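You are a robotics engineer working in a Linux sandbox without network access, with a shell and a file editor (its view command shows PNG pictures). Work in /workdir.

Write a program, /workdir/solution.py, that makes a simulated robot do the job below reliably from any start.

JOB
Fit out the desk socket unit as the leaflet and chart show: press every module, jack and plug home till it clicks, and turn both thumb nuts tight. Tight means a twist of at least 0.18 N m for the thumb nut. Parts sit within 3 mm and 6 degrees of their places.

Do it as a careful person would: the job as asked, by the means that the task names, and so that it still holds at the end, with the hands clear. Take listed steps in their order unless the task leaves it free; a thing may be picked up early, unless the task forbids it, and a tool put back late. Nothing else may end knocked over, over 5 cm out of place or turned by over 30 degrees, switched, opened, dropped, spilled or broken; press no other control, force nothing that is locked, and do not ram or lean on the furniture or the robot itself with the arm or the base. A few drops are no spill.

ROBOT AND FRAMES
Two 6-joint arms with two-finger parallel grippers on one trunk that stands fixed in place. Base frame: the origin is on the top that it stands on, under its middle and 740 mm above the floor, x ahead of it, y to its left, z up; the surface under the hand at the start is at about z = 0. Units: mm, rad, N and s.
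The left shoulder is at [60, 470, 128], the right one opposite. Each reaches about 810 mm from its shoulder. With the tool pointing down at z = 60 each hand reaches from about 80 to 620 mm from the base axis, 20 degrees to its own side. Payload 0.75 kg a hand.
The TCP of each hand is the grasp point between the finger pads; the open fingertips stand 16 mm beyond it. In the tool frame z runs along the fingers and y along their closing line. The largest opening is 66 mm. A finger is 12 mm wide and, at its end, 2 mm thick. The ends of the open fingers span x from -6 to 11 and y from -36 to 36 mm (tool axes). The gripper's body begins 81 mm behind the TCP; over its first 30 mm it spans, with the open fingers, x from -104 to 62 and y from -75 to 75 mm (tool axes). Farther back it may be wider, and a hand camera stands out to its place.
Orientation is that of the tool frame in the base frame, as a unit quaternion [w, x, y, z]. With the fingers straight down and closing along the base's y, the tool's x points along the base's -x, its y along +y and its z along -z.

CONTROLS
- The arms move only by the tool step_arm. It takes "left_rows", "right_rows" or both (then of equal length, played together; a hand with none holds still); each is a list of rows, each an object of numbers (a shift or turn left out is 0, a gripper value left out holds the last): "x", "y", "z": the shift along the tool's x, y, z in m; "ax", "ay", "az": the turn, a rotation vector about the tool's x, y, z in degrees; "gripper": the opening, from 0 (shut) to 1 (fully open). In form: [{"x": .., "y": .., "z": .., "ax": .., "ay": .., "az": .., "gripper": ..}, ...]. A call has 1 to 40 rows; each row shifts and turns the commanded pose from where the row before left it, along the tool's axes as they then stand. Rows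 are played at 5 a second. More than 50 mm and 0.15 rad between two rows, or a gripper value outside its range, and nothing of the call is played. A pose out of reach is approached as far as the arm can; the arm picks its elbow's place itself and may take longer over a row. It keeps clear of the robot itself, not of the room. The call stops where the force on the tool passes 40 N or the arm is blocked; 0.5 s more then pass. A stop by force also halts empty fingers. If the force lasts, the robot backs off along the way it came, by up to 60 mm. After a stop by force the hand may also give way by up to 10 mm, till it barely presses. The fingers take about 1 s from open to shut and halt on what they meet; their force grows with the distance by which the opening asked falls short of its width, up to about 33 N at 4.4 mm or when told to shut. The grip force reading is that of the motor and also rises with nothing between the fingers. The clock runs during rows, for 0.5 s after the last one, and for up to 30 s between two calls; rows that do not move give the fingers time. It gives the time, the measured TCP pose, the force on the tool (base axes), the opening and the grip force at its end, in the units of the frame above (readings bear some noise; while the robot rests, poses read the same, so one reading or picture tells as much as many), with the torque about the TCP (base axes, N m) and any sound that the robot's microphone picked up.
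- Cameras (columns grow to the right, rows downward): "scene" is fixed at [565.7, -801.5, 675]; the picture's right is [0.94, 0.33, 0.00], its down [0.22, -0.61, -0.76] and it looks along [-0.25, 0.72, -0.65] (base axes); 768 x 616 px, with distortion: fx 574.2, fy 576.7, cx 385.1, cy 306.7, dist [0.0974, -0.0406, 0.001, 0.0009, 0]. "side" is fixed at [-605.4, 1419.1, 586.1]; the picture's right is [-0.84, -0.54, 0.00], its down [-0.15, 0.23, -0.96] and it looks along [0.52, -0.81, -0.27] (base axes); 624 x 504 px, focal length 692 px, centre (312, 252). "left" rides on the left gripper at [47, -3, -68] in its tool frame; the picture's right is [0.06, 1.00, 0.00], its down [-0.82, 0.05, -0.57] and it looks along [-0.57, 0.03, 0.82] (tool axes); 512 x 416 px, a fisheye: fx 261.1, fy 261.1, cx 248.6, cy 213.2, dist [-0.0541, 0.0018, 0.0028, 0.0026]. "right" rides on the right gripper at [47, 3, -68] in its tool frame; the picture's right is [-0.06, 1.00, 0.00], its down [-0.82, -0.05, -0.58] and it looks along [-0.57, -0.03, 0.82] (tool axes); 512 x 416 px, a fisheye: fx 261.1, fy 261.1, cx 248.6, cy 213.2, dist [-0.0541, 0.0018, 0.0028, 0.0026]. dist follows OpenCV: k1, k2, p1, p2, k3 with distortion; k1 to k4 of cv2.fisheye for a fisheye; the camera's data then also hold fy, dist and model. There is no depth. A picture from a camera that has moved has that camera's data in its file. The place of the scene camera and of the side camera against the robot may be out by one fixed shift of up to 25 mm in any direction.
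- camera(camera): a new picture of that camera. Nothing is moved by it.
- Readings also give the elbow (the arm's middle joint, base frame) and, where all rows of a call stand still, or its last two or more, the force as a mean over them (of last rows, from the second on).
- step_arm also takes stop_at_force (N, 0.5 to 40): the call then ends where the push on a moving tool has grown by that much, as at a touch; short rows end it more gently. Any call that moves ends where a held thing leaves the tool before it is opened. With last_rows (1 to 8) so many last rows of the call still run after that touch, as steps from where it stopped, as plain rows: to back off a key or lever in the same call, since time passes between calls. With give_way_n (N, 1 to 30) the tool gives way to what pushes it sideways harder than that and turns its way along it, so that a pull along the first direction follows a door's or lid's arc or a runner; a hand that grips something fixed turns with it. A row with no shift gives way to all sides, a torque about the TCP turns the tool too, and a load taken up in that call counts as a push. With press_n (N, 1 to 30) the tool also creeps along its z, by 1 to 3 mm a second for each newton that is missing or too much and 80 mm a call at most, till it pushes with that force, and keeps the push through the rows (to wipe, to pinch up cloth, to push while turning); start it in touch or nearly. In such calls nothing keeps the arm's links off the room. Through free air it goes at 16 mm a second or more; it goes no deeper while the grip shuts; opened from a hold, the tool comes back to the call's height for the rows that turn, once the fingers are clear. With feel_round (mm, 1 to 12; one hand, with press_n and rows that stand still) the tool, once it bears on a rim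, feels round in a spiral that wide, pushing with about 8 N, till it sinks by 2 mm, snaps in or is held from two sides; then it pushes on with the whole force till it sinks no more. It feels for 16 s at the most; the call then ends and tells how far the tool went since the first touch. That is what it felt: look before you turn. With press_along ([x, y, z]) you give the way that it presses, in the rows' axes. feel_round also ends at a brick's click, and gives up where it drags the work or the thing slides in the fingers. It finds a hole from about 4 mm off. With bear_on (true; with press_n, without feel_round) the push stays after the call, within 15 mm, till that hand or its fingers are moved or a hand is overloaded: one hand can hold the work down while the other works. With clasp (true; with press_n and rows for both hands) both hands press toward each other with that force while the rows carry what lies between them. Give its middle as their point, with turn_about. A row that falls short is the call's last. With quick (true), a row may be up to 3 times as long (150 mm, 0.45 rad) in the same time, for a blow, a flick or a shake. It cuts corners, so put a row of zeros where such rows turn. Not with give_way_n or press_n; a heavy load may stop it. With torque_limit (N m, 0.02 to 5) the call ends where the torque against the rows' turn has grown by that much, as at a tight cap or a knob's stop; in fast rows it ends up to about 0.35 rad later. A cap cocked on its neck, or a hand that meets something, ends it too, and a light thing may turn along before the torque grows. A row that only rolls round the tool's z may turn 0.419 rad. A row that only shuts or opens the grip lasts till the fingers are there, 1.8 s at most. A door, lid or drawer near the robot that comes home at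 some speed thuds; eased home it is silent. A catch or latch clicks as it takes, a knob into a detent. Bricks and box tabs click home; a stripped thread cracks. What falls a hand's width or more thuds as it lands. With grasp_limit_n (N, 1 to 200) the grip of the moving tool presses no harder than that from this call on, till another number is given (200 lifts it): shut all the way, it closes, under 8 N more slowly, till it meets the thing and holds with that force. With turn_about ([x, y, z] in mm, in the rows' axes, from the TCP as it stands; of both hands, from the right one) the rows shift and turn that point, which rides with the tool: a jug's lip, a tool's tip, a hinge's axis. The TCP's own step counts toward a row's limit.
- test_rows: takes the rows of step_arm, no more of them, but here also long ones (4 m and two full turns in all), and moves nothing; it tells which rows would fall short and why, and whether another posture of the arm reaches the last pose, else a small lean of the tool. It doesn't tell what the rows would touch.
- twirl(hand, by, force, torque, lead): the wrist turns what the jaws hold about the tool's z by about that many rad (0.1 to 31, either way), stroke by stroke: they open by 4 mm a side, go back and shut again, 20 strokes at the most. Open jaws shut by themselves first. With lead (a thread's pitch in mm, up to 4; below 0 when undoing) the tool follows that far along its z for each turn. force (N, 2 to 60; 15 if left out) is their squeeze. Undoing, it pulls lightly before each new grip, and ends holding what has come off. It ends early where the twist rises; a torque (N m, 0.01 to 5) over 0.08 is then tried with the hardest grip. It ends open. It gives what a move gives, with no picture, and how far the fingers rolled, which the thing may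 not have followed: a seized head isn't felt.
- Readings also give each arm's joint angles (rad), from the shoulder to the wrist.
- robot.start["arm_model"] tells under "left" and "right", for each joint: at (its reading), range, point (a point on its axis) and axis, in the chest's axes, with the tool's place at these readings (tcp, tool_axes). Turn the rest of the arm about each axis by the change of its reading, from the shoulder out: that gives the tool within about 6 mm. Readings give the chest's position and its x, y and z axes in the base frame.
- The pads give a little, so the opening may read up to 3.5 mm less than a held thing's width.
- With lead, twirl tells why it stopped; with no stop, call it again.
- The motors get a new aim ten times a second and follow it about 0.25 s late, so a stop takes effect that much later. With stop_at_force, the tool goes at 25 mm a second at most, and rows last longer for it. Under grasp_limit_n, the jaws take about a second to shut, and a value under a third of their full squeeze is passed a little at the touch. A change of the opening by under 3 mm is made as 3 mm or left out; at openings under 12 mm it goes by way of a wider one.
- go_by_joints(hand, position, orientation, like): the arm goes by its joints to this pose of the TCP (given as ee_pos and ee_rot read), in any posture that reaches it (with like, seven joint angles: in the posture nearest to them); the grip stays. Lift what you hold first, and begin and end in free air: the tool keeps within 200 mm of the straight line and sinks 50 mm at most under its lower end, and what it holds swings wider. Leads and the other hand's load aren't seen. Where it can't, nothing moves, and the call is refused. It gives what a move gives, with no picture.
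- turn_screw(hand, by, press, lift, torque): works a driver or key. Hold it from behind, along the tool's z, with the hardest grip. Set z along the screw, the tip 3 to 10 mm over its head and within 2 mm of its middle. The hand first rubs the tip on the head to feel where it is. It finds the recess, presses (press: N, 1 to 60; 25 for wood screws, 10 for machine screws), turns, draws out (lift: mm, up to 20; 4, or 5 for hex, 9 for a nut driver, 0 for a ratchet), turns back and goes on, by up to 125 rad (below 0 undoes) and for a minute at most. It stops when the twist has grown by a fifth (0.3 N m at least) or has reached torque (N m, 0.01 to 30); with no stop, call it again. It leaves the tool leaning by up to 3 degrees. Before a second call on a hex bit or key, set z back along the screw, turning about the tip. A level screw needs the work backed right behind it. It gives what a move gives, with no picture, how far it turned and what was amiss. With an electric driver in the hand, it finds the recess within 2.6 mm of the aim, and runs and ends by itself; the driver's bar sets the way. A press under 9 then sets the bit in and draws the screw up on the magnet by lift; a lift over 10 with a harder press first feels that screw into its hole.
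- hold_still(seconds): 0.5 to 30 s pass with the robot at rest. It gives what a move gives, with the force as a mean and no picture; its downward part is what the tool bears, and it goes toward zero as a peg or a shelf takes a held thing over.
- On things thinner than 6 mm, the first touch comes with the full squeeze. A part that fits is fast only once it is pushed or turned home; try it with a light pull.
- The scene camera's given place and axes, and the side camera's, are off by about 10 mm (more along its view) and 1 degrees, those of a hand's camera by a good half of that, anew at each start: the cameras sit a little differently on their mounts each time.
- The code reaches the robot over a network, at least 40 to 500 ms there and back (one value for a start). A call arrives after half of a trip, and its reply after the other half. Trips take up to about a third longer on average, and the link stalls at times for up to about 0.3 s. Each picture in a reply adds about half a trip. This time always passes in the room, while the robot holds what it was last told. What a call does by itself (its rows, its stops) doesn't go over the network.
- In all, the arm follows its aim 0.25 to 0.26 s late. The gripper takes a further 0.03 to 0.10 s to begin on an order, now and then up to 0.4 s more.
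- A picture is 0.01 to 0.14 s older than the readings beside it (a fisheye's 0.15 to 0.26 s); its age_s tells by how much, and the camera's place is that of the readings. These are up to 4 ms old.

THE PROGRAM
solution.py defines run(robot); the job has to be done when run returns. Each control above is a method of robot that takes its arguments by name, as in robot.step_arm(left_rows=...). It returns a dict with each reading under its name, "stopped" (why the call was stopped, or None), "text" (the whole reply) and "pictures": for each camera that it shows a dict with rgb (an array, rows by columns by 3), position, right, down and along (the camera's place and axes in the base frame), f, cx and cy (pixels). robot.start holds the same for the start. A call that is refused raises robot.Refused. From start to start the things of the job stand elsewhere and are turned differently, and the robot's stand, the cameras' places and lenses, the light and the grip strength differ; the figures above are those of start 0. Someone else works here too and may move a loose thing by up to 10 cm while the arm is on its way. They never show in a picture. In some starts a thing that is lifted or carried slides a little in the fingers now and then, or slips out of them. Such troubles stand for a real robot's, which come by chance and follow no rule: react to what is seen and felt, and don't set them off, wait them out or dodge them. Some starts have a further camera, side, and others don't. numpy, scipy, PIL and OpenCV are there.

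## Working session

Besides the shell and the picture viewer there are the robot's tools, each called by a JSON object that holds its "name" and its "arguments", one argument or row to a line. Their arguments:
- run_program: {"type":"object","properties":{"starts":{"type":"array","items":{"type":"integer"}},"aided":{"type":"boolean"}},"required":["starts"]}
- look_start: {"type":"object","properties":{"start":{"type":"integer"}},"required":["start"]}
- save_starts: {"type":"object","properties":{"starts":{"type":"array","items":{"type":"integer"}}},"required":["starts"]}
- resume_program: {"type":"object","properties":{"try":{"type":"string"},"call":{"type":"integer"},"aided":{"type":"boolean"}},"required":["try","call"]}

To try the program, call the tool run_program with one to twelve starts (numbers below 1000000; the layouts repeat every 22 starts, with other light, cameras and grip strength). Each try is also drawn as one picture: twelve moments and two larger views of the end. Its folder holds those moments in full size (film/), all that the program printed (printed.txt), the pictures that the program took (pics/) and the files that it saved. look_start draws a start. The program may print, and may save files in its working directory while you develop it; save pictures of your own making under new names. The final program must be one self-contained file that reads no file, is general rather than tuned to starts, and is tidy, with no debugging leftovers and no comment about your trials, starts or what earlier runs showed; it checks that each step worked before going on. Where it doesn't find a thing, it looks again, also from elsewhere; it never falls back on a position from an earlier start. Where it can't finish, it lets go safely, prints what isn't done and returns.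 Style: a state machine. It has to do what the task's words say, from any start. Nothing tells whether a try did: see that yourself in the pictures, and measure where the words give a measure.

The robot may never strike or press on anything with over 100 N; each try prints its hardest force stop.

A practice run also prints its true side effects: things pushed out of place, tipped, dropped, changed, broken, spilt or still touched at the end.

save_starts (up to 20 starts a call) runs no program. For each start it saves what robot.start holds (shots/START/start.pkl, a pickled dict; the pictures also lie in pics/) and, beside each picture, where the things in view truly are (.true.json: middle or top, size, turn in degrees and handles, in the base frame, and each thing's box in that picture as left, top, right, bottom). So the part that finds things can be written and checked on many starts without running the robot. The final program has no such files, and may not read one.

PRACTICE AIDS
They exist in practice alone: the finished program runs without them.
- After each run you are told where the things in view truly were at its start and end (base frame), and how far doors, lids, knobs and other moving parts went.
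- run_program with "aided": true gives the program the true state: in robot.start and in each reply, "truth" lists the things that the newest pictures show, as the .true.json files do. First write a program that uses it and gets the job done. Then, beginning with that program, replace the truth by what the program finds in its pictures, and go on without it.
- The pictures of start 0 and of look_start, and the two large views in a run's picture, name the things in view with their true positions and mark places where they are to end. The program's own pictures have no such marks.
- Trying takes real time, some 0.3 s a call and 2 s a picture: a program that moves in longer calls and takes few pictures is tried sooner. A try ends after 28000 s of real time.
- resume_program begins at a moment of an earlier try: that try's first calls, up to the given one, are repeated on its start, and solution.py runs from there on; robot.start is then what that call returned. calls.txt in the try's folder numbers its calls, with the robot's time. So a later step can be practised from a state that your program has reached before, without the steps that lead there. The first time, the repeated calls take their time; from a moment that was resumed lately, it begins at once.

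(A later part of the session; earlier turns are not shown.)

```bash
cd /workdir && cat src/k_job.py
```

```text
# ---------------------------------------------------------------- the job

State = enum.Enum("State", "SURVEY CHOOSE SEEK DRAG APPROACH TAKE CHECK_HOLD DECIDE HAND_OVER SET_DOWN INSERT INSPECT PRESS GAUGE "
                           "TIGHTEN TAKE_FRAME SET_FRAME INSPECT_FRAME RECOVER FINISH END")
MOST_EFFORTS, MOST_TROUBLES = 30, 80
AWKWARD = 13
TIGHTENING, NUT_OPENING = (0.28, 0.28, 0.25, 0.25, 0.21, 0.21), 33.0
PRESSES = (10, 18, 26, 32, 32)
OFFSETS = ((0.6, 0), (0, 0), (2, 0), (0.6, 1.5), (0.6, -1.5), (-1.5, 0))


class Job:
    """The state machine. Each state is the method of its name, and returns the next state."""

    def __init__(self, robot):
        self.room = Room(make_things())
        self.body = Scout(robot, self.room)
        self.arms = list(self.body.arms.values())
        self.thing, self.plan, self.arm, self.detail, self.attempt = None, None, None, None, None
        self.reached, self.failed, self.troubles = None, None, 0

    def run(self, state=State.SURVEY):
        while state is not State.END:
            log(state.name, self.thing and self.thing.name, job=self, state=state)
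            self.attempt = None if state is not State.RECOVER else self.attempt
            try:
                state = getattr(self, state.name.lower())()
            except Trouble as trouble:
                log("TROUBLE", trouble)
                self.troubles, self.failed = self.troubles + 1, state
                state = State.END if state is State.FINISH else State.RECOVER if self.troubles < MOST_TROUBLES else State.FINISH
            self.listen()
        undone = [thing.name for thing in self.room.things if not thing.home]
        print("Not done: " + ", ".join(undone) if undone else "Every part has clicked home and both thumb nuts are tight.")

    def listen(self):
        """Note what has clicked in and what has popped out. Returns whether the thing in hand is clicked in."""
        sounds, self.body.sounds = self.body.sounds, []
        for sound in sounds:
            fast = [t for t in self.room.things if t.clicked]
            if sound != "pop" and self.thing:
                self.thing.clicked = True
            elif fast:
                loosened = self.thing if self.thing in fast else min(fast, key=lambda t: min(norm(t.middle - a.tool[:3, 3]) for a in self.arms))
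                loosened.clicked, loosened.home = False, False
        return bool(self.thing and self.thing.clicked)

    def survey(self):
        room = self.room
        views = self.body.survey()
        frame, loose = next(t for t in room.things if t.kind is FRAME), [t for t in room.things if t.kind is not FRAME]
        find_frame(views, frame, room, (STAND_TOP,), 15, 4)
        find_boards(views, room)
        find_things(views, loose, room, True)
        room.unexplored = []
        log("unit", room.unit[:3, 3], [(t.name, round(t.merit, 2)) for t in room.things if t.merit < SURE])
        self.body.seek([t for t in loose if t.merit < SURE], None, views)
        for thing in loose:
            thing.searches = int(thing.pose is None)
        left, right = (t for t in loose if t.kind is NUT)
        if left.pose is not None and right.pose is not None and left.pose[1, 3] < right.pose[1, 3]:
            left.pose, right.pose = right.pose, left.pose
        return State.CHOOSE

    def in_the_way(self, thing, margin):
        """The loose things that are on a thing's way into its seat, or that lie on the frame."""
        seat = self.room.seats(thing)[0]
        poses = lifted(seat, np.arange(2, thing.kind.depth + 25, 8)[:, None])
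        if thing.kind is FRAME:
            poses = np.concatenate([poses, lifted(thing.pose, np.array([[8], [20]]))])
        hulls = shape_hulls(thing.shape, pose())
        return [t for t in self.room.placed([thing]) if not (t.home or t.entered or t.kind is FRAME)
                and clearance(hulls, poses, Blocks([(t.shape.boxes, t.pose, 0)]), margin + 1).min() < margin]

    def start_on(self, thing, aside):
        """Plan for a thing. Returns the state that begins with it, or None if there is no way."""
        if thing.efforts >= MOST_EFFORTS:
            return None
        self.thing, thing.efforts = thing, thing.efforts + 1
        self.plan = Plan(self.body, thing, aside)
        cost = self.plan.pick(self.arms).cost
        if cost > AWKWARD and not thing.entered and thing.pose[2, 2] < 0.9:
            self.detail = self.plan.drag(self.arms)
            log("  drag %.1f for %.1f" % (self.detail.cost, cost))
            if self.detail.cost < cost:
                return State.DRAG
        return State.APPROACH if np.isfinite(cost) else None

    def set_aside(self, things):
        return next(filter(None, (self.start_on(thing, True) for thing in dict.fromkeys(things))), None)

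    def choose(self):
        """Take the leaflet's steps in their order; first find what is lost, and clear away what is in the way."""
        todo = [t for t in self.room.things if not t.home]
        stage = min((t.stage for t in todo), default=math.inf)
        self.thing = next((t for t in todo if t.pose is None and t.searches < (3 if t.stage == stage else 1)), None)
        if self.thing:
            return State.SEEK
        due = [t for t in todo if t.stage == stage and t.pose is not None and t.efforts < MOST_EFFORTS]
        due.sort(key=lambda t: (not t.entered, t.efforts // 8, round(t.shape.hi[2]), abs(t.middle[1])))
        early = [t for t in todo if t.entered and t.host and not t.clicked and (not t.host.entered or t.stage > FRAME_STEP >= stage)]
        blockers = {t: [] if t.entered else self.in_the_way(t, -1) for t in due}
        if state := self.set_aside(sum(blockers.values(), early)):
            return state
        for thing in (t for t in due if not blockers[t]):
            if thing.kind is FRAME or thing.entered:
                self.thing, thing.efforts = thing, thing.efforts + 1
                doubtful = thing.host and thing.host.twofold and not thing.clicked and (thing.on_trial or thing.presses)
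                special = {FRAME: State.INSPECT_FRAME if thing.entered else State.TAKE_FRAME, NUT: State.TIGHTEN}
                return special.get(thing.kind, State.GAUGE if doubtful else State.PRESS)
            if state := self.start_on(thing, False):
                return state
        for thing in due:
            near = [t for t in self.room.placed([thing]) if not (t.home or t.entered or t.kind is FRAME)
                    and norm(t.middle - thing.middle) < t.shape.radius + thing.shape.radius + 25]
            if state := self.set_aside(near + self.in_the_way(thing, 25)):
                return state
        for thing in due:
            thing.efforts += 6
            thing.lose(thing.middle)
        return State.CHOOSE if due else State.FINISH

    def seek(self):
        thing = self.thing
        thing.searches += 1
        if thing.twofold:
            thing.proven, thing.turns = False, 2
        if thing.kind is FRAME:
            self.body.seek_frame(thing)
        else:
            self.body.seek([t for t in self.room.things if t.pose is None and t.colour == thing.colour], thing.last_seen)
        if thing.pose is not None:
            thing.searches = 0
        return State.CHOOSE

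    def drag(self):
        """Drag a thing that lies too near a wall with the shut fingertips."""
        body, thing, (_, arm, tool, goal) = self.body, self.thing, self.detail
        self.arm, self.attempt, planned = arm, (arm.hand, thing.pose @ tool), thing.pose
        body.park(body.other(arm))
        body.travel(arm, lifted(thing.pose @ tool, 48), 50)
        error = body.sight_lying(body.look(arm), thing, 7.5)
        if thing.shape.apart(thing.pose, planned) < SLID:
            body.grip({arm: 0})
            start, end = error @ thing.pose @ tool, error @ goal @ tool
            body.slide(arm, lifted(start, 12))
            sink, way = body.touch(arm, start) - apply(start, TIP)[2] - 2.5, unit((end - arm.tool)[:3, 3] * (1, 1, 0))
            here, aim = lifted(arm.tool, -2.5), lifted(end, sink)
            for _ in range(7):
                body.play({arm: arm.commands(arm.line(here, aim, 1.5))[:-1]})
                miss = (end - arm.tool)[:3, 3] * (1, 1, 0) + 0.5 * way
                log("  dragged", (arm.tool - end)[:3, 3], arm.force)
                if norm(miss) < 0.8:
                    break
                here, aim = aim, shifted(aim, np.clip(miss, -2.5, 2.5))
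            body.relax(arm)
            thing.pose = goal
            body.withdraw(arm, 48, EZ)
        return State.CHOOSE

    def stand_off(self, arms):
        """Go near the best grasp, and return it."""
        pick = self.plan.pick(arms)
        if not np.isfinite(pick.cost):
            raise Trouble("no way to take it")
        self.arm, self.thing.pose, self.attempt = pick.arm, pick.pose, (pick.arm.hand, pick.pose @ pick.tool)
        goal = lifted(backed(pick.pose @ pick.tool, 25), 28)
        log("  pick %.1f" % pick.cost, self.arm.hand, "site", self.plan.grasps.points[pick.number][2], self.plan.grasps.widths[pick.number], "open", pick.opening, "tilt %.0f" % angle_to(goal[:3, 2], -EZ), "skew %.0f" % angle_to(pick.tool[:3, 1], self.plan.grasps.tools[pick.number, :3, 1]), self.thing.middle)
        if np.abs(difference(goal, self.arm.tool) / (12, 12, 12, 0.2, 0.2, 0.2)).max() > 1 or abs(pick.opening - self.arm.width) > 2:
            self.body.park(self.body.other(self.arm))
            self.body.travel(self.arm, goal, pick.opening)
        return pick

    def approach(self):
        self.detail = self.stand_off(self.arms).cost
        self.body.sight_lying(self.body.look(self.arm), self.thing, 7.5)
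        return State.TAKE

    def close_on(self, arm, number, T, opening):
        """Shut the fingers on the thing at T, which they square and centre, or else open them again."""
        grasps, thing = self.plan.grasps, self.thing
        self.body.grip({arm: 0})
        log("  shut", arm.width, grasps.widths[number], arm.force)
        if abs(arm.width + 0.7 - grasps.widths[number]) > 2.6:
            if thing.pose is not None:
                thing.empty_places += [thing.middle] * (arm.width < EMPTY)
                thing.lose(thing.middle)
            self.body.grip({arm: opening})
            raise Trouble("the fingers did not shut on it as they should")
        T = inv(self.reached) @ T
        point, closing = apply(T, grasps.points[number]), T[:3, :3] @ grasps.tools[number, :3, 1]
        arm.hold(thing, pose(point * (1, 0, 1), exp_rot(np.cross(closing, EY))) @ pose(-point) @ T, grasps.widths[number])

    def reach(self, arm, goal, most=6):
        self.body.slide(arm, goal, 5)
        miss = norm(apply(arm.tool, TIP) - apply(goal, TIP))
        log("  reached", apply(inv(goal), arm.tool[:3, 3]), arm.force)
        if miss > most:
            raise Trouble("the fingers were held up")
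        if miss > 1.6:
            self.body.slide(arm, goal, 3)
            log("  reached", apply(inv(goal), arm.tool[:3, 3]), arm.force)
        self.reached = arm.tool

    def take(self):
        body, thing = self.body, self.thing
        if self.plan.pick([self.arm]).cost > self.detail + 3:
            return State.CHOOSE
        pick, arm = self.stand_off([self.arm]), self.arm
        body.slide(arm, backed(thing.pose @ pick.tool, 18), 10)
        error = body.sight_lying(body.look(arm), thing, 3)
        wedged = clearance(gripper_hulls(arm.width), (thing.pose @ pick.tool)[None], self.plan.blocks, 1)[0] < -0.5
        self.reach(arm, error @ thing.pose @ pick.tool, 14 if wedged else 6)
        if wedged:
            body.grip({arm: 0}, 7)
            body.relax(arm)
            self.reached = arm.tool
        self.close_on(arm, pick.number, error @ thing.pose, pick.opening)
        where, thing.pose = thing.middle, None
        body.withdraw(arm, 60, EZ)
        self.listen()
        thing.lose(where)
        return State.DECIDE if body.sight_load(arm, body.look(arm)) else State.CHECK_HOLD

    def check_hold(self):
        """Let the other hand see from the side how the thing sits in the fingers."""
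        body, holder = self.body, self.arm
        viewer, holder.leeway = body.other(holder), max(holder.leeway, holder.doubt + 0.03)
        stance = inv(holder.grasp) @ pose(PAD, rot_x(rad(-90 * SIDE[holder.hand]))) @ pose((0, 0, -45 - holder.held_width / 2))
        place = meeting(body, holder, stance, OPENING)
        body.park(viewer)
        body.travel(holder, place @ inv(holder.grasp))
        body.travel(viewer, holder.tool @ holder.grasp @ stance, OPENING)
        body.sight_load_sidelong(holder, body.look(viewer))
        body.park(viewer)
        return State.DECIDE

    def decide(self):
        self.thing.efforts += 1
        cost, state, self.detail = self.plan.next_move(self.arm)
        if not self.plan.aside and (self.thing.efforts > MOST_EFFORTS or not np.isfinite(cost)):
            self.plan = Plan(self.body, self.thing, True)
            cost, state, self.detail = self.plan.next_move(self.arm)
        log("  next %.1f" % cost, self.arm.hand, "tilt %.0f" % angle_to(inv(self.arm.grasp)[:3, 2], -EZ))
        if np.isfinite(cost) and self.thing.efforts < MOST_EFFORTS + 5:
            return state
        self.put_off([self.arm])
        return State.CHOOSE

    def put_off(self, arms):
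        """Lower what the hands hold till it bears, and let go."""
        for _ in range(3):
            heights = [arm.tool[2, 3] for arm in arms]
            self.body.play({arm: [arm.command] * 25 for arm in arms}, press_n=4, press_along=(-arms[0].tool[2, :3]).tolist())
            if max(height - arm.tool[2, 3] for height, arm in zip(heights, arms)) < 40:
                break
        for arm in arms:
            arm.load.lose(apply(arm.tool, TIP))
        self.let_go({arm: arm.width + 12 for arm in arms})

    def let_go(self, openings, distance=22, rise=30):
        for arm in openings:
            arm.load = None
        self.body.grip(openings)
        for arm in openings:
            self.body.withdraw(arm, distance)
            if rise:
                self.body.withdraw(arm, rise, EZ)

    def hand_over(self):
        body, thing, giver, number = self.body, self.thing, self.arm, self.detail
        taker, grasp = body.other(giver), self.plan.grasps.tools[number]
        opening, self.attempt = self.plan.grasps.widths[number] + 2 * PASS_SLACK, ("pass", grasp)
        place = meeting(body, giver, grasp, opening)
        log("  meet", place[:3, 3], "site", self.plan.grasps.points[number][2], self.plan.grasps.widths[number], "V %.0f" % angle_to(grasp[:3, 2], inv(giver.grasp)[:3, 2]))
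        body.park(taker)
        body.travel(giver, place @ inv(giver.grasp))
        if not body.sight_load(giver, body.look(giver)):
            return State.CHECK_HOLD
        T, views = giver.tool @ giver.grasp, []
        body.travel(taker, backed(T @ grasp, 62), opening)
        views.append(body.look(taker))
        body.slide(taker, backed(T @ grasp, 22), 10)
< truncated lines 286-377 >
...ifted(found, EZ * (depth + 2.5) + offset) @ inv(arm.grasp), arm.grasp[:3, 3], 0.9)
            log("  over", (arm.tool @ arm.grasp - found)[:3, 3] - EZ * depth, inward)
            self.feel(arm, 6 if gentle else 8)
            log("  felt", (arm.tool @ arm.grasp - found)[:3, 3], arm.force)
            if not (gentle or self.listen()) and (arm.tool @ arm.grasp - found)[2, 3] < depth - 1.5:
                self.feel(arm, 20)
                log("  felt", (arm.tool @ arm.grasp - found)[:3, 3], arm.force)
            if self.is_in(arm, seat):
                self.let_go({arm: opening}, 30, 25 * self.plan.aside)
                return State.CHOOSE if self.plan.aside else State.INSPECT
            thing.misses, height = thing.misses + 1, (arm.tool @ arm.grasp - found)[2, 3]
            body.withdraw(arm, max(20, depth + 22 - height), EZ)
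            if arm.doubt > arm.leeway or height > depth + 3:
                break
        raise Trouble("it does not go in")

    def inspect(self):
        """A part is home when it has clicked and is seen to sit low."""
        thing = self.thing
        seat = self.room.seat_near(thing, thing.pose)
        view = self.body.look(self.arm)
        merit, _ = self.body.sight_seated(view, thing)
        if crosswise(view, thing, thing.pose):
            thing.pose, thing.turns, thing.entered = thing.pose @ QUARTER_TURN, 2, False
        elif self.listen() and ((thing.pose - seat)[2, 3] < 1.8 or thing.presses > 0):
            thing.pose, thing.home = seat, True
            if thing.host:
                thing.host.proven = True
        elif merit < 0.56 and not thing.clicked:
            thing.lose(seat[:3, 3])
        elif thing.presses > 2:
            thing.entered = False
        self.body.withdraw(self.arm, 25, EZ)
        return State.CHOOSE

    def come_over(self, point, width, turns):
        """Bring the best placed hand, upright, over a point of the thing in its seat. Returns its pose there, as it sees it."""
        body, thing, options = self.body, self.thing, []
        tools = np.array([tool_at(apply(thing.pose, point), self.room.unit[:3, :3] @ rot_z(rad(turn)) @ EY, -EZ) for turn in turns])
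        gaps = clearance(gripper_hulls(width), tools, self.room.blocks([thing]), 8)
        for arm in self.arms:
            q = arm.geometry.rough_joints(tools)
            costs = strain(q) + strain(arm.geometry.rough_joints(lifted(tools, 30))) + crowding(gaps) + 0.1 * np.nan_to_num(np.abs(q - arm.q)).sum(1)
            options.append((costs.min(), arm, tools[costs.argmin()]))
        cost, self.arm, goal = min(options, key=lambda option: option[0])
        if not np.isfinite(cost):
            raise Trouble("no hand gets there")
        body.park(body.other(self.arm))
        body.travel(self.arm, lifted(goal, 30), width)
        merit, error = body.sight_seated(body.look(self.arm), thing)
        if merit < 0.56 and not thing.clicked:
            thing.lose(thing.middle)
            raise Trouble("it is not in its seat")
        return error @ tool_at(apply(thing.pose, point), goal[:3, 1], -EZ)

    def press(self):
        """Press a part home with the fingertips."""
        thing = self.thing
        thing.presses += 1
        top = EZ * (42 if thing.kind is MODULE else thing.shape.hi[2])
        goal = self.come_over(top, thing.kind.straddle, (0, 180) if thing.kind.straddle else (0, 90, 180, 270))
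        self.body.slide(self.arm, lifted(goal, 1), 5)
        clicked, thing.clicked = thing.clicked, False
        self.push(self.arm, apply(goal, TIP), PRESSES[:2] if clicked else PRESSES)
        thing.clicked = self.listen() or clicked
        self.body.withdraw(self.arm, 30)
        self.body.grip({self.arm: 50})
        return State.INSPECT

    def gauge(self):
        """Feel how high a part stands in a twofold module. In its own hole it rests on the catch, or else clicks when pressed;
        if it does neither, the module has to be turned round."""
        body, thing, host = self.body, self.thing, self.thing.host
        thing.presses += 1
        goal, arm = self.come_over(EZ * thing.shape.hi[2], MODULE.straddle, (0, 180)), self.arm
        goal, rise = lifted(goal, (self.room.seat_near(thing, thing.pose) - thing.pose)[2, 3]), thing.shape.hi[2] - thing.kind.depth
        face = body.touch(arm, lifted(goal, -rise))
        body.slide(arm, lifted(goal, 12))
        body.grip({arm: thing.kind.straddle})
        goal = lifted(goal, face + rise - apply(goal, TIP)[2])
        low, high = thing.kind.catch
        body.slide(arm, goal, 3)
        for forces in ((7,), PRESSES)[not thing.on_trial:]:
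            self.push(arm, apply(goal, TIP), forces)
            proud = body.touch(arm, goal) - face - rise
            log("  proud %.2f" % proud)
            if low < proud < high or self.listen():
                break
        host.proven = self.listen() or -1.5 < proud < high
        if -1.5 < proud < low and not thing.clicked:
            host.pose, host.turns, host.entered, host.home = self.room.seats(host)[0] @ HALF_TURN, 1, False, False
        body.withdraw(arm, 30)
        body.grip({arm: 50})
        return State.INSPECT

    def stroke(self, arm, goal, squeeze, angle, step, torque):
        """Take the nut anew and turn it on by an angle. Returns whether the twist rose to a torque (N m) on the way."""
        body, end = self.body, 2.8 * SIDE[arm.hand]
        body.grip({arm: NUT_OPENING})
        if abs(arm.q[5] + end) < angle + 0.05:
            body.roll(arm, SIDE[arm.hand] * (arm.q[5] - end), 0.41)
        goal = min(goal @ pose(R=rot_z(circle_steps(0.5))), key=lambda T: norm(T - arm.tool))
        if norm((goal - arm.tool)[:3, 3]) > 1.5:
            body.hover(arm, goal, np.zeros(3), 1.5)
        body.grip({arm: 0}, squeeze)
        log("  stroke", arm.width, arm.squeeze, (arm.tool - goal)[:3, 3], "%.2f" % arm.q[5], "%.2f" % arm.torque[2])
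        if abs(arm.width - 24.3) > 2.5:
            raise Trouble("the nut is not between the fingers")
        stopped = not body.roll(arm, angle, step, torque_limit=torque)
        log("  turned", arm.width, arm.squeeze, (arm.tool - goal)[:3, 3], "%.2f" % arm.q[5], "%.2f" % arm.torque[2], arm.force)
        return stopped

    def tighten(self):
        """Run a thumb nut down with a light grip, then turn it with a firm one. It is home when the twist has risen and it sits low.

        One that goes on turning freely is taken off again; if it has dropped down the stud, it is upside down."""
        body, nut, stops = self.body, self.thing, 0
        seat, nut.presses = lifted(self.room.seats(nut)[0], -NUT_TRAVEL), nut.presses + 1
        goal = self.come_over(EZ * (5.5 + (seat - nut.pose)[2, 3]), NUT_OPENING + 4, range(0, 360, 30)) @ pose((TIP[0], 0, 0))
        arm = self.arm
        self.reach(arm, goal)
        any(self.stroke(arm, goal, 18, 5.5, 0.4, 0.1) for _ in range(10))
        for torque in TIGHTENING:
            if stops < 2:
                stops += self.stroke(arm, goal, 200, 1.2, 0.04, torque)
        body.grip({arm: NUT_OPENING + 4})
        body.withdraw(arm, 30, EZ)
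        body.sight_seated(body.look(arm), nut)
        low = (nut.pose - seat)[2, 3] < 3
        if stops == 2 and low:
            nut.pose, nut.home = seat, True
        elif stops == 0 and nut.presses > 1:
            nut.pose, nut.entered = nut.pose @ (pose(EZ * 15.3, OVERTURNED) if low else pose()), False
        return State.CHOOSE

    def frame_grasp(self, arm, poses):
        """The best way for a hand to hold its end of the frame in some poses."""
        side, frame, ends = SIDE[arm.hand], self.thing, np.array([165, 175, 155, 185, 145, 135, 125])
        tools = np.array([tool_at(np.array([0, side * y, 3.0]), side * EX, -EZ) for y in ends])
        costs = access(arm, np.array(poses)[:, None] @ tools, FRAME_WIDTH, self.room.blocks([frame]), 45, frame.mishaps)[0]
        return tools[np.argmin(np.minimum(costs, 50).sum(0) + np.abs(ends - 165) / 40)]

    def take_frame(self):
        """Take the frame by both ends; a hand that still holds its end holds on, and sees how the frame hangs from it."""
        body, frame, grasps = self.body, self.thing, {}
        for arm in self.holders():
            view = body.look(arm)
            frame.pose = body.sight_frame(view, frame, view.tool @ arm.grasp, inv(arm.grasp)[:3, 3], 3, 14).T
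            arm.grasp = inv(view.tool) @ frame.pose
        frame.pose = max(frame.pose, frame.pose @ HALF_TURN, key=lambda T: T[1, 1])
        for arm in (arm for arm in self.arms if not arm.load):
            tool, sighted = self.frame_grasp(arm, (frame.pose, self.room.seats(frame)[0])), frame.pose
            self.attempt = arm.hand, frame.pose @ tool
            body.travel(arm, lifted(frame.pose @ tool, 42), OPENING)
            for reach, height in ((7, 18), (2, 13)):
                fit = body.sight_frame(body.look(arm), frame, sighted, tool[:3, 3], reach)
                if fit.score < 0.4:
                    frame.lose(frame.middle)
                    raise Trouble("the frame is no longer there")
                sighted = fit.T
                body.hover(arm, lifted(sighted @ tool, height), TIP, 1.3)
            self.reach(arm, sighted @ tool)
            grasps[arm] = inv(arm.tool) @ sighted
        body.grip({arm: 0 for arm in self.arms})
        self.detail = frame.pose
        frame.lose(frame.middle)
        if any(abs(arm.width + 0.5 - FRAME_WIDTH) > 2.5 for arm in grasps):
            body.grip({arm: OPENING for arm in grasps})
            raise Trouble("the fingers did not shut on the frame")
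        for arm, grasp in grasps.items():
            arm.hold(frame, grasp, arm.width)
        return State.SET_FRAME

    def set_frame(self):
        """Carry the frame over the studs, and feel each end onto its own; if that fails, put it back on its stand."""
        body, frame, start, seat = self.body, self.thing, self.detail, self.room.seats(self.thing)[0]
        holes, studs = {arm: EY * STUD_Y * SIDE[arm.hand] for arm in self.arms}, {}
        top = max([STUD_TOP + 4] + [apply(t.pose, t.shape.corners)[:, 2].max() for t in self.room.placed() if t.entered])
        held, over = {arm: inv(start) @ arm.tool for arm in self.arms}, lifted(seat, top + 10 - HOUSING_TOP)

        def carry(*stops):
            for A, B in zip(stops, stops[1:]):
                body.follow({arm: [arm.joints(nudged(A, difference(B, A) * k / 10) @ held[arm]) for k in range(1, 11)] for arm in self.arms})

        def above(T):
            return nudged(over, difference(T, over) * (1, 1, 0, 0, 0, 1))

        def gap(arm):
            return apply(arm.tool @ arm.grasp, holes[arm]) - studs[arm]

        carry(start, above(start), over)
        for _ in range(3):
            for arm in self.arms:
                view = body.look(arm)
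                arm.grasp = inv(view.tool) @ body.sight_frame(view, frame, view.tool @ arm.grasp, holes[arm], 3).T
                studs[arm] = apply(body.sight_place(view, holes[arm] + EZ * 50, [(frame.shape, view.tool @ arm.grasp)]) @ seat, holes[arm])
                log("  gap", gap(arm))
            body.follow({arm: [arm.joints(shifted(arm.tool, (EZ * (FRAME.depth + 2) - gap(arm)) * k / 4)) for k in range(1, 5)] for arm in self.arms})
            for arm in self.arms * 3:
                if gap(arm)[2] > 1.0:
                    self.feel(arm, 8)
                    log("  felt", *[gap(a) for a in self.arms])
            if max(gap(arm)[2] for arm in self.arms) < 8:
                body.play({arm: [arm.command] * 10 for arm in self.arms}, press_n=10)
                log("  pressed", *[gap(a) for a in self.arms])
                frame.pose, frame.entered = seat, True
                break
            body.follow({arm: [arm.joints(lifted(arm.tool, (FRAME.depth + 12 - gap(arm)[2]) * k / 8)) for k in range(1, 9)] for arm in self.arms})
        else:
            stand = self.room.unit @ pose((FRAME_X, 0, STAND_TOP))
            carry(over, above(stand), stand)
            frame.pose = stand
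        self.let_go({arm: OPENING for arm in self.arms}, 35, 0)
        return State.CHOOSE

    def inspect_frame(self):
        """The frame is home when both its ends are seen to lie on the housing."""
        body, frame, seat, heights = self.body, self.thing, self.room.seats(self.thing)[0], []
        for arm in self.arms:
            hole = EY * STUD_Y * SIDE[arm.hand]
            body.travel(arm, lifted(seat @ self.frame_grasp(arm, [seat]), 38), OPENING)
            view = body.look(arm)
            body.sight_place(view, hole + EZ * 50, [])
            fit = best_fit([view], frame.shape, lifted(seat, np.array([[0], [3], [7]])), firm((0.5, 0.5, 2), 0.7, lever=hole), self.room.shapes([frame]))
            heights.append((apply(fit.T, hole) - apply(seat, hole))[2] if fit.score > 0.35 else np.inf)
            show(view, "seated", frame, fit.T, hole)
            body.withdraw(arm, 25, EZ)
        log("  frame heights", heights)
        frame.pose, frame.entered, frame.home = seat, max(heights) < 2.5, max(heights) < 2.5
        return State.CHOOSE

    def holders(self):
        return [arm for arm in self.arms if arm.load]

    def recover(self):
        """Back off, and see what the hands still hold."""
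        body = self.body
        body.call("hold_still", seconds=1.0)
        if self.thing and self.attempt:
            self.thing.mishaps.append(self.attempt)
        for arm in self.holders():
            if arm.width < EMPTY:
                arm.load.lose(apply(arm.tool, TIP))
                arm.load = None
        if self.holders() and self.thing.kind is FRAME:
            self.thing.efforts += 2
            if self.thing.efforts >= MOST_EFFORTS:
                self.put_off(self.holders())
        elif len(self.holders()) > 1:
            self.let_go({body.other(self.arm): body.other(self.arm).width + 2 * PASS_SLACK}, 0, 0)
        for arm in self.arms:
            if not arm.load and (arm.tool[2, 3] < 120 or norm((arm.tool - body.other(arm).tool)[:3, 3]) < 80):
                body.withdraw(arm, 55)
        if not self.holders():
            return State.SURVEY if self.room.unexplored else State.CHOOSE
        if self.thing.kind is FRAME:
            return State.TAKE_FRAME
        self.arm = self.holders()[0]
        if self.listen() and self.thing.kind is not NUT:
            self.thing.pose = self.room.seat_near(self.thing, self.arm.tool @ self.arm.grasp)
            self.thing.entered = True
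            self.let_go({self.arm: self.arm.width + 9}, 30, 0)
            return State.INSPECT
        if self.arm.tool[2, 3] < 140:
            body.withdraw(self.arm, 35, EZ)
        return State.DECIDE if self.failed is State.CHECK_HOLD else State.CHECK_HOLD

    def finish(self):
        if self.holders():
            self.put_off(self.holders())
        for arm in self.arms:
            self.body.park(arm)
        return State.END


def run(robot):
    Job(robot).run()
```

```bash
cd /workdir && cat src/i_plan.py src/e_parts.py
```

```text
# ---------------------------------------------------------------- planning how a thing gets to its place

# The room on each side of a thing that the fingers need, by how much they open beyond it, and the cost.
# Between close walls they wedge, and sink only as they shut.
SLACKS, WEDGING = ((8.0, 8.0, 0.0), (4.5, 4.5, 0.3), (2.2, 2.2, 1.3)), ((0.0, 3.3, 8.0),)
PASS_SLACK, PASS_COST, RELAY_COST = 6.0, 3.0, 3.0
STEEPEST = 32
SKEWS = (-28, -14, 14, 28)
SIGHT_LINE = np.array([-44.5, 0, 78.5])


def tool_at(tips, closing, approach):
    """The tool's pose with the middle of its fingertips at a point."""
    R = np.stack([np.cross(closing, approach), closing, approach], -1)
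    return pose(tips - R @ TIP, R)


def crowding(gaps):
    return np.where(gaps > -2.5, 3 * np.exp(-np.maximum(gaps, -3) / 1.3), np.inf)


class Grasps:
    """All the ways to hold a kind of thing, as poses of the tool in the thing's axes."""

    def __init__(self, shape, sites):
        found = []
        for height, axis, width, beyond, cost in sites:
            ways = [exp_rot(axis * angle) @ (EX if axis is EZ else -EZ) for angle in circle_steps(15)]
            tools = np.array([tool_at(EZ * height + way * beyond, axis * side, way) for way in ways for side in (1, -1)])
            rest = shape.boxes[np.abs(shape.boxes[:, :, 2].mean(1) - height) > np.ptp(shape.boxes[:, :, 2], axis=1) / 2 + axis[2] * width / 4]
            if len(rest):
                tools = tools[clearance(gripper_hulls(width), tools, Blocks([(rest, pose(), 0)]), 3) > 0.5]
            found += [(T, EZ * height, width, cost) for T in tools]
        self.tools, self.points, self.widths, self.costs = map(np.array, zip(*found))
        self.takers = np.flatnonzero(angle_to(self.tools[:, :3, 2], -EZ) < STEEPEST)
        self.passes = self.passing(self.tools, self.widths)

    def passing(self, tools, widths):
        """What it costs to hand the thing from each of some grasps to each of those that can put it in."""
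        costs = np.full((len(tools), len(self.takers)), np.inf)
        hulls = {width: gripper_hulls(width, width + 2 * PASS_SLACK, body_margin=16) for width in set(widths)}
        for column, k in enumerate(self.takers):
            boxes = gripper_boxes(self.widths[k], self.widths[k] + 2 * PASS_SLACK)
            blocks = Blocks([(boxes, self.tools[k], 16.0 * (np.arange(len(boxes)) >= len(boxes) - len(BODY_BOXES)))])
            angles = angle_to(tools[:, :3, 2], self.tools[k, :3, 2])
            for width in hulls:
                rows = np.flatnonzero((widths == width) & (angles > 70))
                gaps = clearance(hulls[width], tools[rows], blocks, 8)
                costs[rows, column] = np.where(gaps > 1, crowding(gaps - 2), np.inf) + ((angles[rows] - 110) / 70) ** 2
        return costs + PASS_COST + self.costs[self.takers]


def access(arm, tools, widths, blocks, lift, mishaps=(), slacks=SLACKS):
    """For tool poses at which the fingers take or leave a thing: the cost of each, and the opening to come or go with."""
    shape, tools = tools.shape[:-2], tools.reshape(-1, 4, 4)
    widths = np.broadcast_to(widths, shape).ravel()
    costs, openings, tilts = np.full(len(tools), np.inf), widths.copy(), angle_to(tools[:, :3, 2], -EZ)
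    live = np.flatnonzero(tilts < 55)
    reach = [strain(arm.geometry.rough_joints(T)) for T in (tools[live], tools[live] @ pose((0, 0, -50)), shifted(tools[live], EZ * lift))]
    reach = reach[0] + 0.3 * (reach[1] + reach[2])
    live, reach = live[np.isfinite(reach)], reach[np.isfinite(reach)]
    for width in set(widths[live]):
        rows = live[widths[live] == width]
        for needed, slack, price in slacks:
            hulls = gripper_hulls(width, min(width + 2 * needed, OPENING), trail=22)
            heights = ((tools[rows, 2, :3] @ hulls.corners.reshape(-1, 3).T) - np.repeat(hulls.margins, 8)).min(1) + tools[rows, 2, 3]
            rows, heights = rows[heights > 0], heights[heights > 0]
            gaps = clearance(hulls, tools[rows], blocks, 6)
            cost = price + crowding(gaps) + crowding(2 * heights)
            openings[rows[cost < costs[rows]]] = min(width + 2 * slack, OPENING)
            costs[rows] = np.minimum(costs[rows], cost)
            rows = rows[gaps < 3.5]
    costs[live] += reach + 0.5 * (tilts[live] / 30) ** 2
    for hand, T in mishaps:
        unlike = (norm(tools[:, :3, 3] - T[:3, 3], axis=1) / 20) ** 2 + (norm(tools[:, :3, :3] - T[:3, :3], axis=(1, 2)) / 0.5) ** 2
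        costs += 1.5 * np.exp(-unlike) * (hand == arm.hand)
    return costs.reshape(shape), openings.reshape(shape)


def cheapest(costs):
    return np.unravel_index(np.argmin(costs), costs.shape)


def free_places(room, thing, blocks, middles, spread):
    """Poses in which a thing can be set down on the table round some points, and what each costs."""
    spots = level_shifts(180, 10, 480) + (290, 0, 0)
    local = (spots + EZ * 4) @ blocks.back[:, :3, :3].reshape(-1, 3).T
    free = box_distance(local.reshape(len(spots), -1, 3) + blocks.back[:, :3, 3], blocks.half).min(1)
    chosen = []
    for number, middle in enumerate(middles, 1):
        rating = norm((spots[:, :2] - middle) / spread, axis=1) + 3 * np.exp(-(free - 0.6 * thing.shape.radius) / 14)
        for spot in spots[np.argsort(rating)[:400]]:
            if len(chosen) < 6 * number / len(middles) and all(norm(spot - other) > 42 for other in chosen):
                chosen.append(spot)
    yaws = room.unit[:3, :3] @ rot_z(circle_steps(45))
    rests = [(thing.resting(thing.kind.rests[number] @ rot_z(flip)), cost) for number, cost in thing.kind.relays.items()
             for flip in circle_steps(180 if number or thing.kind.rests[0] is not UPRIGHT else 360)]
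    places = np.concatenate([pose(spot, yaws) @ T for spot in chosen for T, _ in rests])
    costs = np.repeat([cost for _ in chosen for _, cost in rests], len(yaws))
    gaps = clearance(shape_hulls(thing.shape, pose()), places, blocks, 12)
    return places[gaps > 3], (costs + crowding((gaps - 3) / 2))[gaps > 3]


Pick = collections.namedtuple("Pick", "cost arm pose number tool opening")
Drag = collections.namedtuple("Drag", "cost arm tool goal")


class Plan:
    """What it costs to get a thing to its seat, or only aside (into the rack, if it can), from each way of holding it in either hand.

    It may go straight in, pass from hand to hand in the air, or be set down and taken anew."""

    def __init__(self, mover, thing, aside=False):
        kind, room = thing.kind, mover.room
        kind.grasps = grasps = kind.grasps or Grasps(thing.shape, kind.sites)
        self.mover, self.thing, self.grasps, self.aside = mover, thing, grasps, aside
        self.blocks, self.seats = room.blocks([thing]), room.seats(thing)
        if aside:
            self.places, self.place_costs = free_places(room, thing, self.blocks, ((250, 330), (250, -330)), 150)
            if thing.slot is not None:
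                self.seats, self.place_costs = room.unit @ thing.slot @ pose(R=rot_z(circle_steps(180))), self.place_costs + RELAY_COST
        else:
            self.places, self.place_costs = free_places(room, thing, self.blocks, ((230, 0),), (150, 70))
        arms = list(mover.arms.values())
        inserts = {arm: self.insertions(arm, grasps.tools, grasps.widths)[0].min(0) for arm in arms}
        downs = {arm: self.reaches(arm, self.places, grasps.tools, grasps.widths)[0] for arm in arms}
        self.values, self.onward = inserts, self.place_costs
        for _ in range(4):
            if not aside:
                takes = [(downs[arm] + grasps.costs + self.values[arm]).min(1, initial=np.inf) for arm in arms]
                self.onward = self.place_costs + RELAY_COST + np.minimum(*takes)
            self.values = {arm: np.minimum.reduce([inserts[arm], self.handovers(arm, grasps.passes).min(1),
                                                   (downs[arm] + self.onward[:, None]).min(0, initial=np.inf)]) for arm in arms}

    def reaches(self, arm, poses, tools, widths):
        return access(arm, poses[:, None] @ tools, widths, self.blocks, 45, self.thing.mishaps)

    def insertions(self, arm, tools, widths):
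        """What it costs to put the thing in with each of some grasps; a slender thing is not to be seen end on."""
        end_on = np.exp(-(angle_to(unit(apply(tools, SIGHT_LINE) - tools[:, :3, 3]), -EZ) / 17) ** 2) * (self.thing.kind not in (MODULE, NUT))
        tilts = angle_to(tools[:, :3, 2], -EZ)
        rows = np.flatnonzero((tilts < STEEPEST + 6) & (not self.aside or self.thing.slot is not None))
        costs, openings = np.full((len(self.seats), len(tools)), np.inf), np.zeros((len(self.seats), len(tools)))
        costs[:, rows], openings[:, rows] = access(arm, shifted(self.seats, EZ * 1.5)[:, None] @ tools[rows], widths[rows], self.blocks,
                                                   self.thing.kind.depth + 30, self.thing.mishaps)
        return costs + 1.2 * (tilts / 30) ** 2 + 3 * end_on, openings

    def handovers(self, arm, passes):
        takers = self.grasps.takers
        spoilt = sum(2.0 * (hand == "pass") * (norm(self.grasps.tools[takers] - T, axis=(1, 2)) < 1) for hand, T in self.thing.mishaps)
        return passes + self.values[self.mover.other(arm)][takers] + spoilt

    def pick(self, arms):
        """The best way to take the thing up. Where no square grasp will do, the fingers come askew and turn it as they shut."""
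        poses, grasps, options = self.thing.pose @ pose(R=rot_z(circle_steps(360 / self.thing.turns))), self.grasps, []
        for skews in ((0,), SKEWS):
            for arm, skew in itertools.product(arms, skews):
                points = (poses[:, None] @ pose(grasps.points))[..., :3, 3]
                tools = pose(points, rot_z(rad(skew))) @ pose(-points) @ poses[:, None] @ grasps.tools
                costs, openings = access(arm, tools, grasps.widths + abs(skew) / 4, self.blocks, 45, self.thing.mishaps, SLACKS + WEDGING)
                costs += grasps.costs + self.values[arm] + 0.15 * norm((tools - arm.tool)[..., :3, :3], axis=(2, 3)) + abs(skew) / 6
                k = cheapest(costs)
                options.append(Pick(costs[k], arm, poses[k[0]], k[1], inv(poses[k[0]]) @ tools[k], openings[k]))
            best = min(options, key=lambda option: option.cost)
            if best.cost < 10:
                break
        return best

    def drag(self, arms):
        """The best way to drag the thing, with the shut fingertips on its top, to where it can be taken."""
        thing, grasps, hulls = self.thing, self.grasps, shape_hulls(self.thing.shape, pose())
        along = self.mover.room.unit[:3, :3].T @ thing.pose[:3, 2]
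        squaring = 45 - (math.degrees(math.atan2(along[1], along[0])) + 45) % 90
        goals = np.concatenate([shifted(T, level_shifts(16, 1)) for T in turned(thing.pose, thing.middle, (0, squaring))])
        room = min(clearance(hulls, lifted(thing.pose, 1.5)[None], self.blocks, 2)[0], 0)
        goals = goals[clearance(hulls, lifted(goals, 1.5), self.blocks, 2) >= room]
        plumb = np.flatnonzero(angle_to(grasps.tools[:, :3, 2] @ thing.pose[:3, :3].T, -EZ) < 10)
        points = []
        for middle, half in zip(thing.shape.boxes.mean(1), np.ptp(thing.shape.boxes, axis=1) / 2):
            top = apply(thing.pose, middle) + EZ * (np.abs(thing.pose[2, :3]) @ half - 0.5) + level_shifts(6, 2)
            points += list(top[box_distance(apply(inv(thing.pose), top - EZ * 3) - middle, half - 2.5) < 0.5])
        leans = [np.eye(3)] + [tipped(axis, degrees) for axis in (0, 1) for degrees in (-15, 15)]
        turns = np.concatenate([self.mover.room.unit[:3, :3] @ lean @ rot_z(circle_steps(45)) @ DOWN for lean in leans])
        tools = pose(np.reshape(points, (-1, 1, 3)) - turns @ TIP, turns).reshape(-1, 4, 4)
        options = [Drag(np.inf, None, None, None)]
        for arm in arms if len(plumb) and len(goals) and len(tools) else ():
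            costs = access(arm, goals[:, None] @ grasps.tools[plumb], grasps.widths[plumb], self.blocks, 45, thing.mishaps, SLACKS + WEDGING)[0]
            costs = (costs + (grasps.costs + self.values[arm])[plumb]).min(1) + norm(apply(goals, thing.shape.middle) - thing.middle, axis=1) / 20 + 3 * norm((goals - thing.pose)[:, :3, :3], axis=(1, 2))
            goal = goals[costs.argmin()]
            ends = access(arm, np.array([tools, goal @ inv(thing.pose) @ tools]), 0.0, self.blocks, 45, thing.mishaps, ((0, 0, 0),))[0].sum(0) / 2
            ends += norm((apply(tools, TIP) - thing.middle)[:, :2], axis=1) / 4
            options.append(Drag(costs.min() + ends.min() + RELAY_COST, arm, inv(thing.pose) @ tools[ends.argmin()], goal))
        return min(options, key=lambda option: option.cost)

    def next_move(self, arm):
        """(cost, state, what that state needs) of the best move for an arm that holds the thing."""
        tools, widths = inv(arm.grasp)[None], np.array([arm.held_width])
        inserts, releases = self.insertions(arm, tools, widths)
        passes = self.handovers(arm, self.grasps.passing(tools, widths))[0]
        options = [(inserts.min(), State.INSERT, (self.seats[inserts.argmin()], releases[inserts.argmin(), 0])),
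                   (passes.min(), State.HAND_OVER, self.grasps.takers[passes.argmin()])]
        if len(self.places):
            downs, openings = self.reaches(arm, self.places, tools, widths)
            downs = downs[:, 0] + self.onward
            options.append((downs.min(), State.SET_DOWN, (self.places[downs.argmin()], openings[downs.argmin(), 0])))
        return min(options, key=lambda option: option[0])


def meeting(mover, giver, grasp, opening):
    """The pose in the air at which the other hand can best take the giver's load with a grasp."""
    taker = mover.other(giver)
    tools = {giver: inv(giver.grasp), taker: grasp}
    left, right = (tools[mover.arms[hand]] for hand in HANDS)
    across = unit(right[:3, 2] - left[:3, 2])
    ahead = unit(np.cross(across, 0.02 * left[:3, 0] - left[:3, 2] - right[:3, 2]))
    between = pose((left[:3, 3] + right[:3, 3]) / 2, np.stack([ahead, across, np.cross(ahead, across)], 1))
    R = np.concatenate([rot_z(rad(yaw)) @ rot_x(rad(roll)) @ rot_y(circle_steps(24)) for yaw in (-30, -15, 0, 15, 30) for roll in (-20, 0, 20)])
    poses = np.concatenate([pose(place, R) for place in itertools.product((230, 280, 330), (-50, 0, 50), (150, 190, 230))]) @ inv(between)
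    costs, joints = (poses[:, 2, 3] - 150) / 150, {}
    for arm, T in tools.items():
        joints[arm] = arm.geometry.rough_joints(poses @ T)
        costs += strain(joints[arm]) + 0.4 * strain(arm.geometry.rough_joints(poses @ T @ pose((0, 0, -70))))
        costs += 0.05 * np.nan_to_num(np.abs(joints[arm] - USUAL)).sum(1)
    best = np.argsort(costs)[:120]
    best, blocks = best[np.isfinite(costs[best])], mover.room.blocks(more=[slab(45)])
    for arm in tools:
        best = best[arm_gaps(arm, joints[arm][best], mover.hulls(arm, opening), blocks) > 15]
    if not len(best):
        raise Trouble("the hands cannot meet")
    return poses[best[0]]


# ---------------------------------------------------------------- the job's things

def tipped(axis, degrees):
    return rot(axis, rad(degrees))


FRAME_STEP = 3
UPRIGHT, OVERTURNED = np.eye(3), tipped(0, 180)
QUARTER_TURN, HALF_TURN = pose(R=tipped(2, 90)), pose(R=tipped(2, 180))
FLAT = (tipped(1, 90), tipped(0, 90), OVERTURNED)


class Kind:
    """What things of one sort share.

    rests are the ways that they can lie, the usual one first, and relays what it costs to set them down so, by the rest's number.
    sites are where the fingers take them: (height, closing axis, width, how far the tips pass the axis, cost).
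    depth is how far they go in, straddle the opening with which the fingertips press on them, and catch the bounds of
    how high they stand over their seat while they rest on its catch."""

    def __init__(self, rests, relays, sites, depth, straddle=0.0, catch=(2.2, 6)):
        self.rests, self.relays, self.sites, self.depth, self.straddle, self.catch = rests, relays, sites, depth, straddle, catch
        self.grasps = None


def both_ways(height, widths, beyond, costs=(0, 0)):
    return [(height, axis, width, beyond, cost) for axis, width, cost in zip((EX, EY), widths, costs)]


MODULE = Kind((UPRIGHT, tipped(0, 86), tipped(1, 86), OVERTURNED), {0: 0, 1: 2, 2: 2},
              both_ways(38.5, (46.8, 46.8), 4) + both_ways(12, (42.7, 42.7), 4, (1, 1)), 30, 34)
JACK = Kind((tipped(1, 84), tipped(0, 82), UPRIGHT, OVERTURNED), {0: 0, 1: 0.5, 2: 2},
            both_ways(24.3, (17.8, 20.7), 3.8, (0.3, 0)) + both_ways(6.5, (13.9, 15.6), 3.5) + both_ways(10, (13.9, 15.6), -1, (2, 2))
            + [(14.4, EZ, 28.8, 3.5, 1)], 18, 14, (0.8, 2.5))
FRAME = Kind((UPRIGHT,), {}, [], 24)
NUT = Kind((UPRIGHT, tipped(0, 90)), {0: 0}, both_ways(8.5, (24.7, 24.7), 4), 6.5)
PLUG = Kind((UPRIGHT, tipped(1, 48), tipped(1, 135), tipped(0, 70), OVERTURNED), {0: 4},
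            both_ways(28.5, (5.8, 23.6), 4, (0, 0.7)) + both_ways(19.2, (35.7, 35.7), 2, (3, 3)), 15.8)
CHARGER = Kind(FLAT, {0: 0, 1: 0.5}, both_ways(51, (22.6, 35.8), 5) + both_ways(29, (22.6, 35.8), 4.5) + [(41.1, EZ, 43.3, -2.5, 1)], 19.5)
STICK = Kind(FLAT, {0: 0}, both_ways(36, (9, 18), 2) + both_ways(17, (9, 18), 2, (0.2, 0.2)), 9)
RECEIVER = Kind(FLAT, {0: 0}, both_ways(25, (8, 15.8), 1.8, (1, 1)) + both_ways(20.5, (8, 15.8), 1.8) + both_ways(14, (8, 15.8), 1.8, (0.2, 0.2))
                + [(4, EY, 11.5, 1.8, 0.3), (1.8, EY, 11.5, 1.8, 2), (15.5, EZ, 31, 1.8, 1)], 10)
DONGLE = Kind(FLAT, {0: 0}, both_ways(52, (12, 28), 3, (0.3, 0.3)) + both_ways(27, (12, 28), 3), 9)


class Thing:
    """One loose part, with its step of the leaflet, its seat in the unit's axes and the part that takes it.

    turns is how often it looks alike in a full turn about its z, and slot its pose when it stands in the rack.
    A twofold module has two like holes, each with a catch for one part only; it is proven when a trial fit has shown
    that it stands the right way round."""

    def __init__(self, name, step, kind, shape, colour, seat, host=None, turns=2, slot=None):
        self.name, self.step, self.kind, self.shape, self.colour = name, step, kind, shape, colour
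        self.seat, self.host, self.turns, self.slot = np.array(seat, float), host, turns, slot
        self.heights = np.arange(-NUT_TRAVEL if kind is NUT else 0, kind.depth, 1.3)
        self.mishaps, self.empty_places, self.efforts, self.misses, self.presses, self.searches = [], [], 0, 0, 0, 0
        self.pose, self.offered, self.twofold, self.proven = None, False, False, False
        self.lose(None)

    def resting(self, R):
        """Its pose when it lies in the way R with its middle over the origin."""
        return pose(np.r_[-(R @ self.shape.middle)[:2], -(self.shape.corners @ R[2]).min()], R)

    @property
    def middle(self):
        return apply(self.pose, self.shape.middle)

    @property
    def on_trial(self):
        return bool(self.host) and self.host.twofold and not self.host.proven and self.kind is not RECEIVER

    @property
    def stage(self):
        """When it is due: trial fits come straight after the modules."""
        return 1.5 if self.on_trial else self.step

    def lose(self, where):
        self.former_pose, self.pose, self.merit, self.last_seen, self.examined = self.pose, None, 0.0, where, set()
        self.entered, self.clicked, self.home = False, False, False


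def make_things():
    """The parts in the places that the chart gives them; the front is towards the robot."""
    modules = (("switch", "rocker", "black"), ("white socket", "socket", "white"), ("red socket", "socket", "red"),
               ("charging module", "usb", "grey"), ("black carrier", "carrier", "black"), ("white carrier", "carrier", "white"),
               ("blank module", "blank", "grey"))
    bays = {number: Thing(name, 1, MODULE, module_shape(face), colour, (0, bay_y(number), HOUSING_TOP - 30), turns=4 if face == "blank" else 2)
            for number, (name, face, colour) in enumerate(modules, 1)}
    front, back = -11.5, 11.5

    def plugged(name, step, kind, shape, colour, host, x=0.0, **options):
        top, host.twofold = host.seat[2] + host.shape.hi[2], host.kind is MODULE and x != 0
        return Thing(name, step, kind, shape, colour, (x, host.seat[1], top - kind.depth), host, **options)

    ports = (("purple", (4.8, 14.5), 5, back), ("green", (6.0,), 5, front), ("yellow", (11, 12), 6, back), ("orange", (11, 12), 6, front))
    jacks = [plugged(colour + " jack", 2, JACK, jack_shape(port), colour, bays[number], x, slot=pose((RACK_X, 75 + 50 * k, RACK_TOP - JACK.depth)))
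             for k, (colour, port, number, x) in enumerate(ports)]
    frame = Thing("top frame", FRAME_STEP, FRAME, frame_shape(), None, (0, 0, HOUSING_TOP))
    nuts = [Thing(hand + " thumb nut", 4, NUT, nut_shape(), "yellow", (0, STUD_Y * SIDE[hand], STUD_TOP - NUT.depth), turns=12) for hand in HANDS]
    return list(bays.values()) + jacks + [frame] + nuts + [
        plugged("safety plug", 5, PLUG, plug_shape(), "yellow", bays[3]),
        plugged("charger", 5, CHARGER, charger_shape(), "black", bays[2]),
        plugged("receiver", 6, RECEIVER, dongle_shape((4.3, 11.5, 10), (8, 15.8, 31), 2), "white", bays[4], front),
        plugged("memory stick", 6, STICK, dongle_shape((4.3, 11.5, 9), (9, 18, 49), 2), "red", bays[4], back, slot=pose((RACK_X, 20, 15))),
        plugged("video dongle", 6, DONGLE, dongle_shape((4.2, 14, 9), (12, 28, 69), 2), "black", jacks[0], back, slot=pose((RACK_X, -80, 15)))]
```

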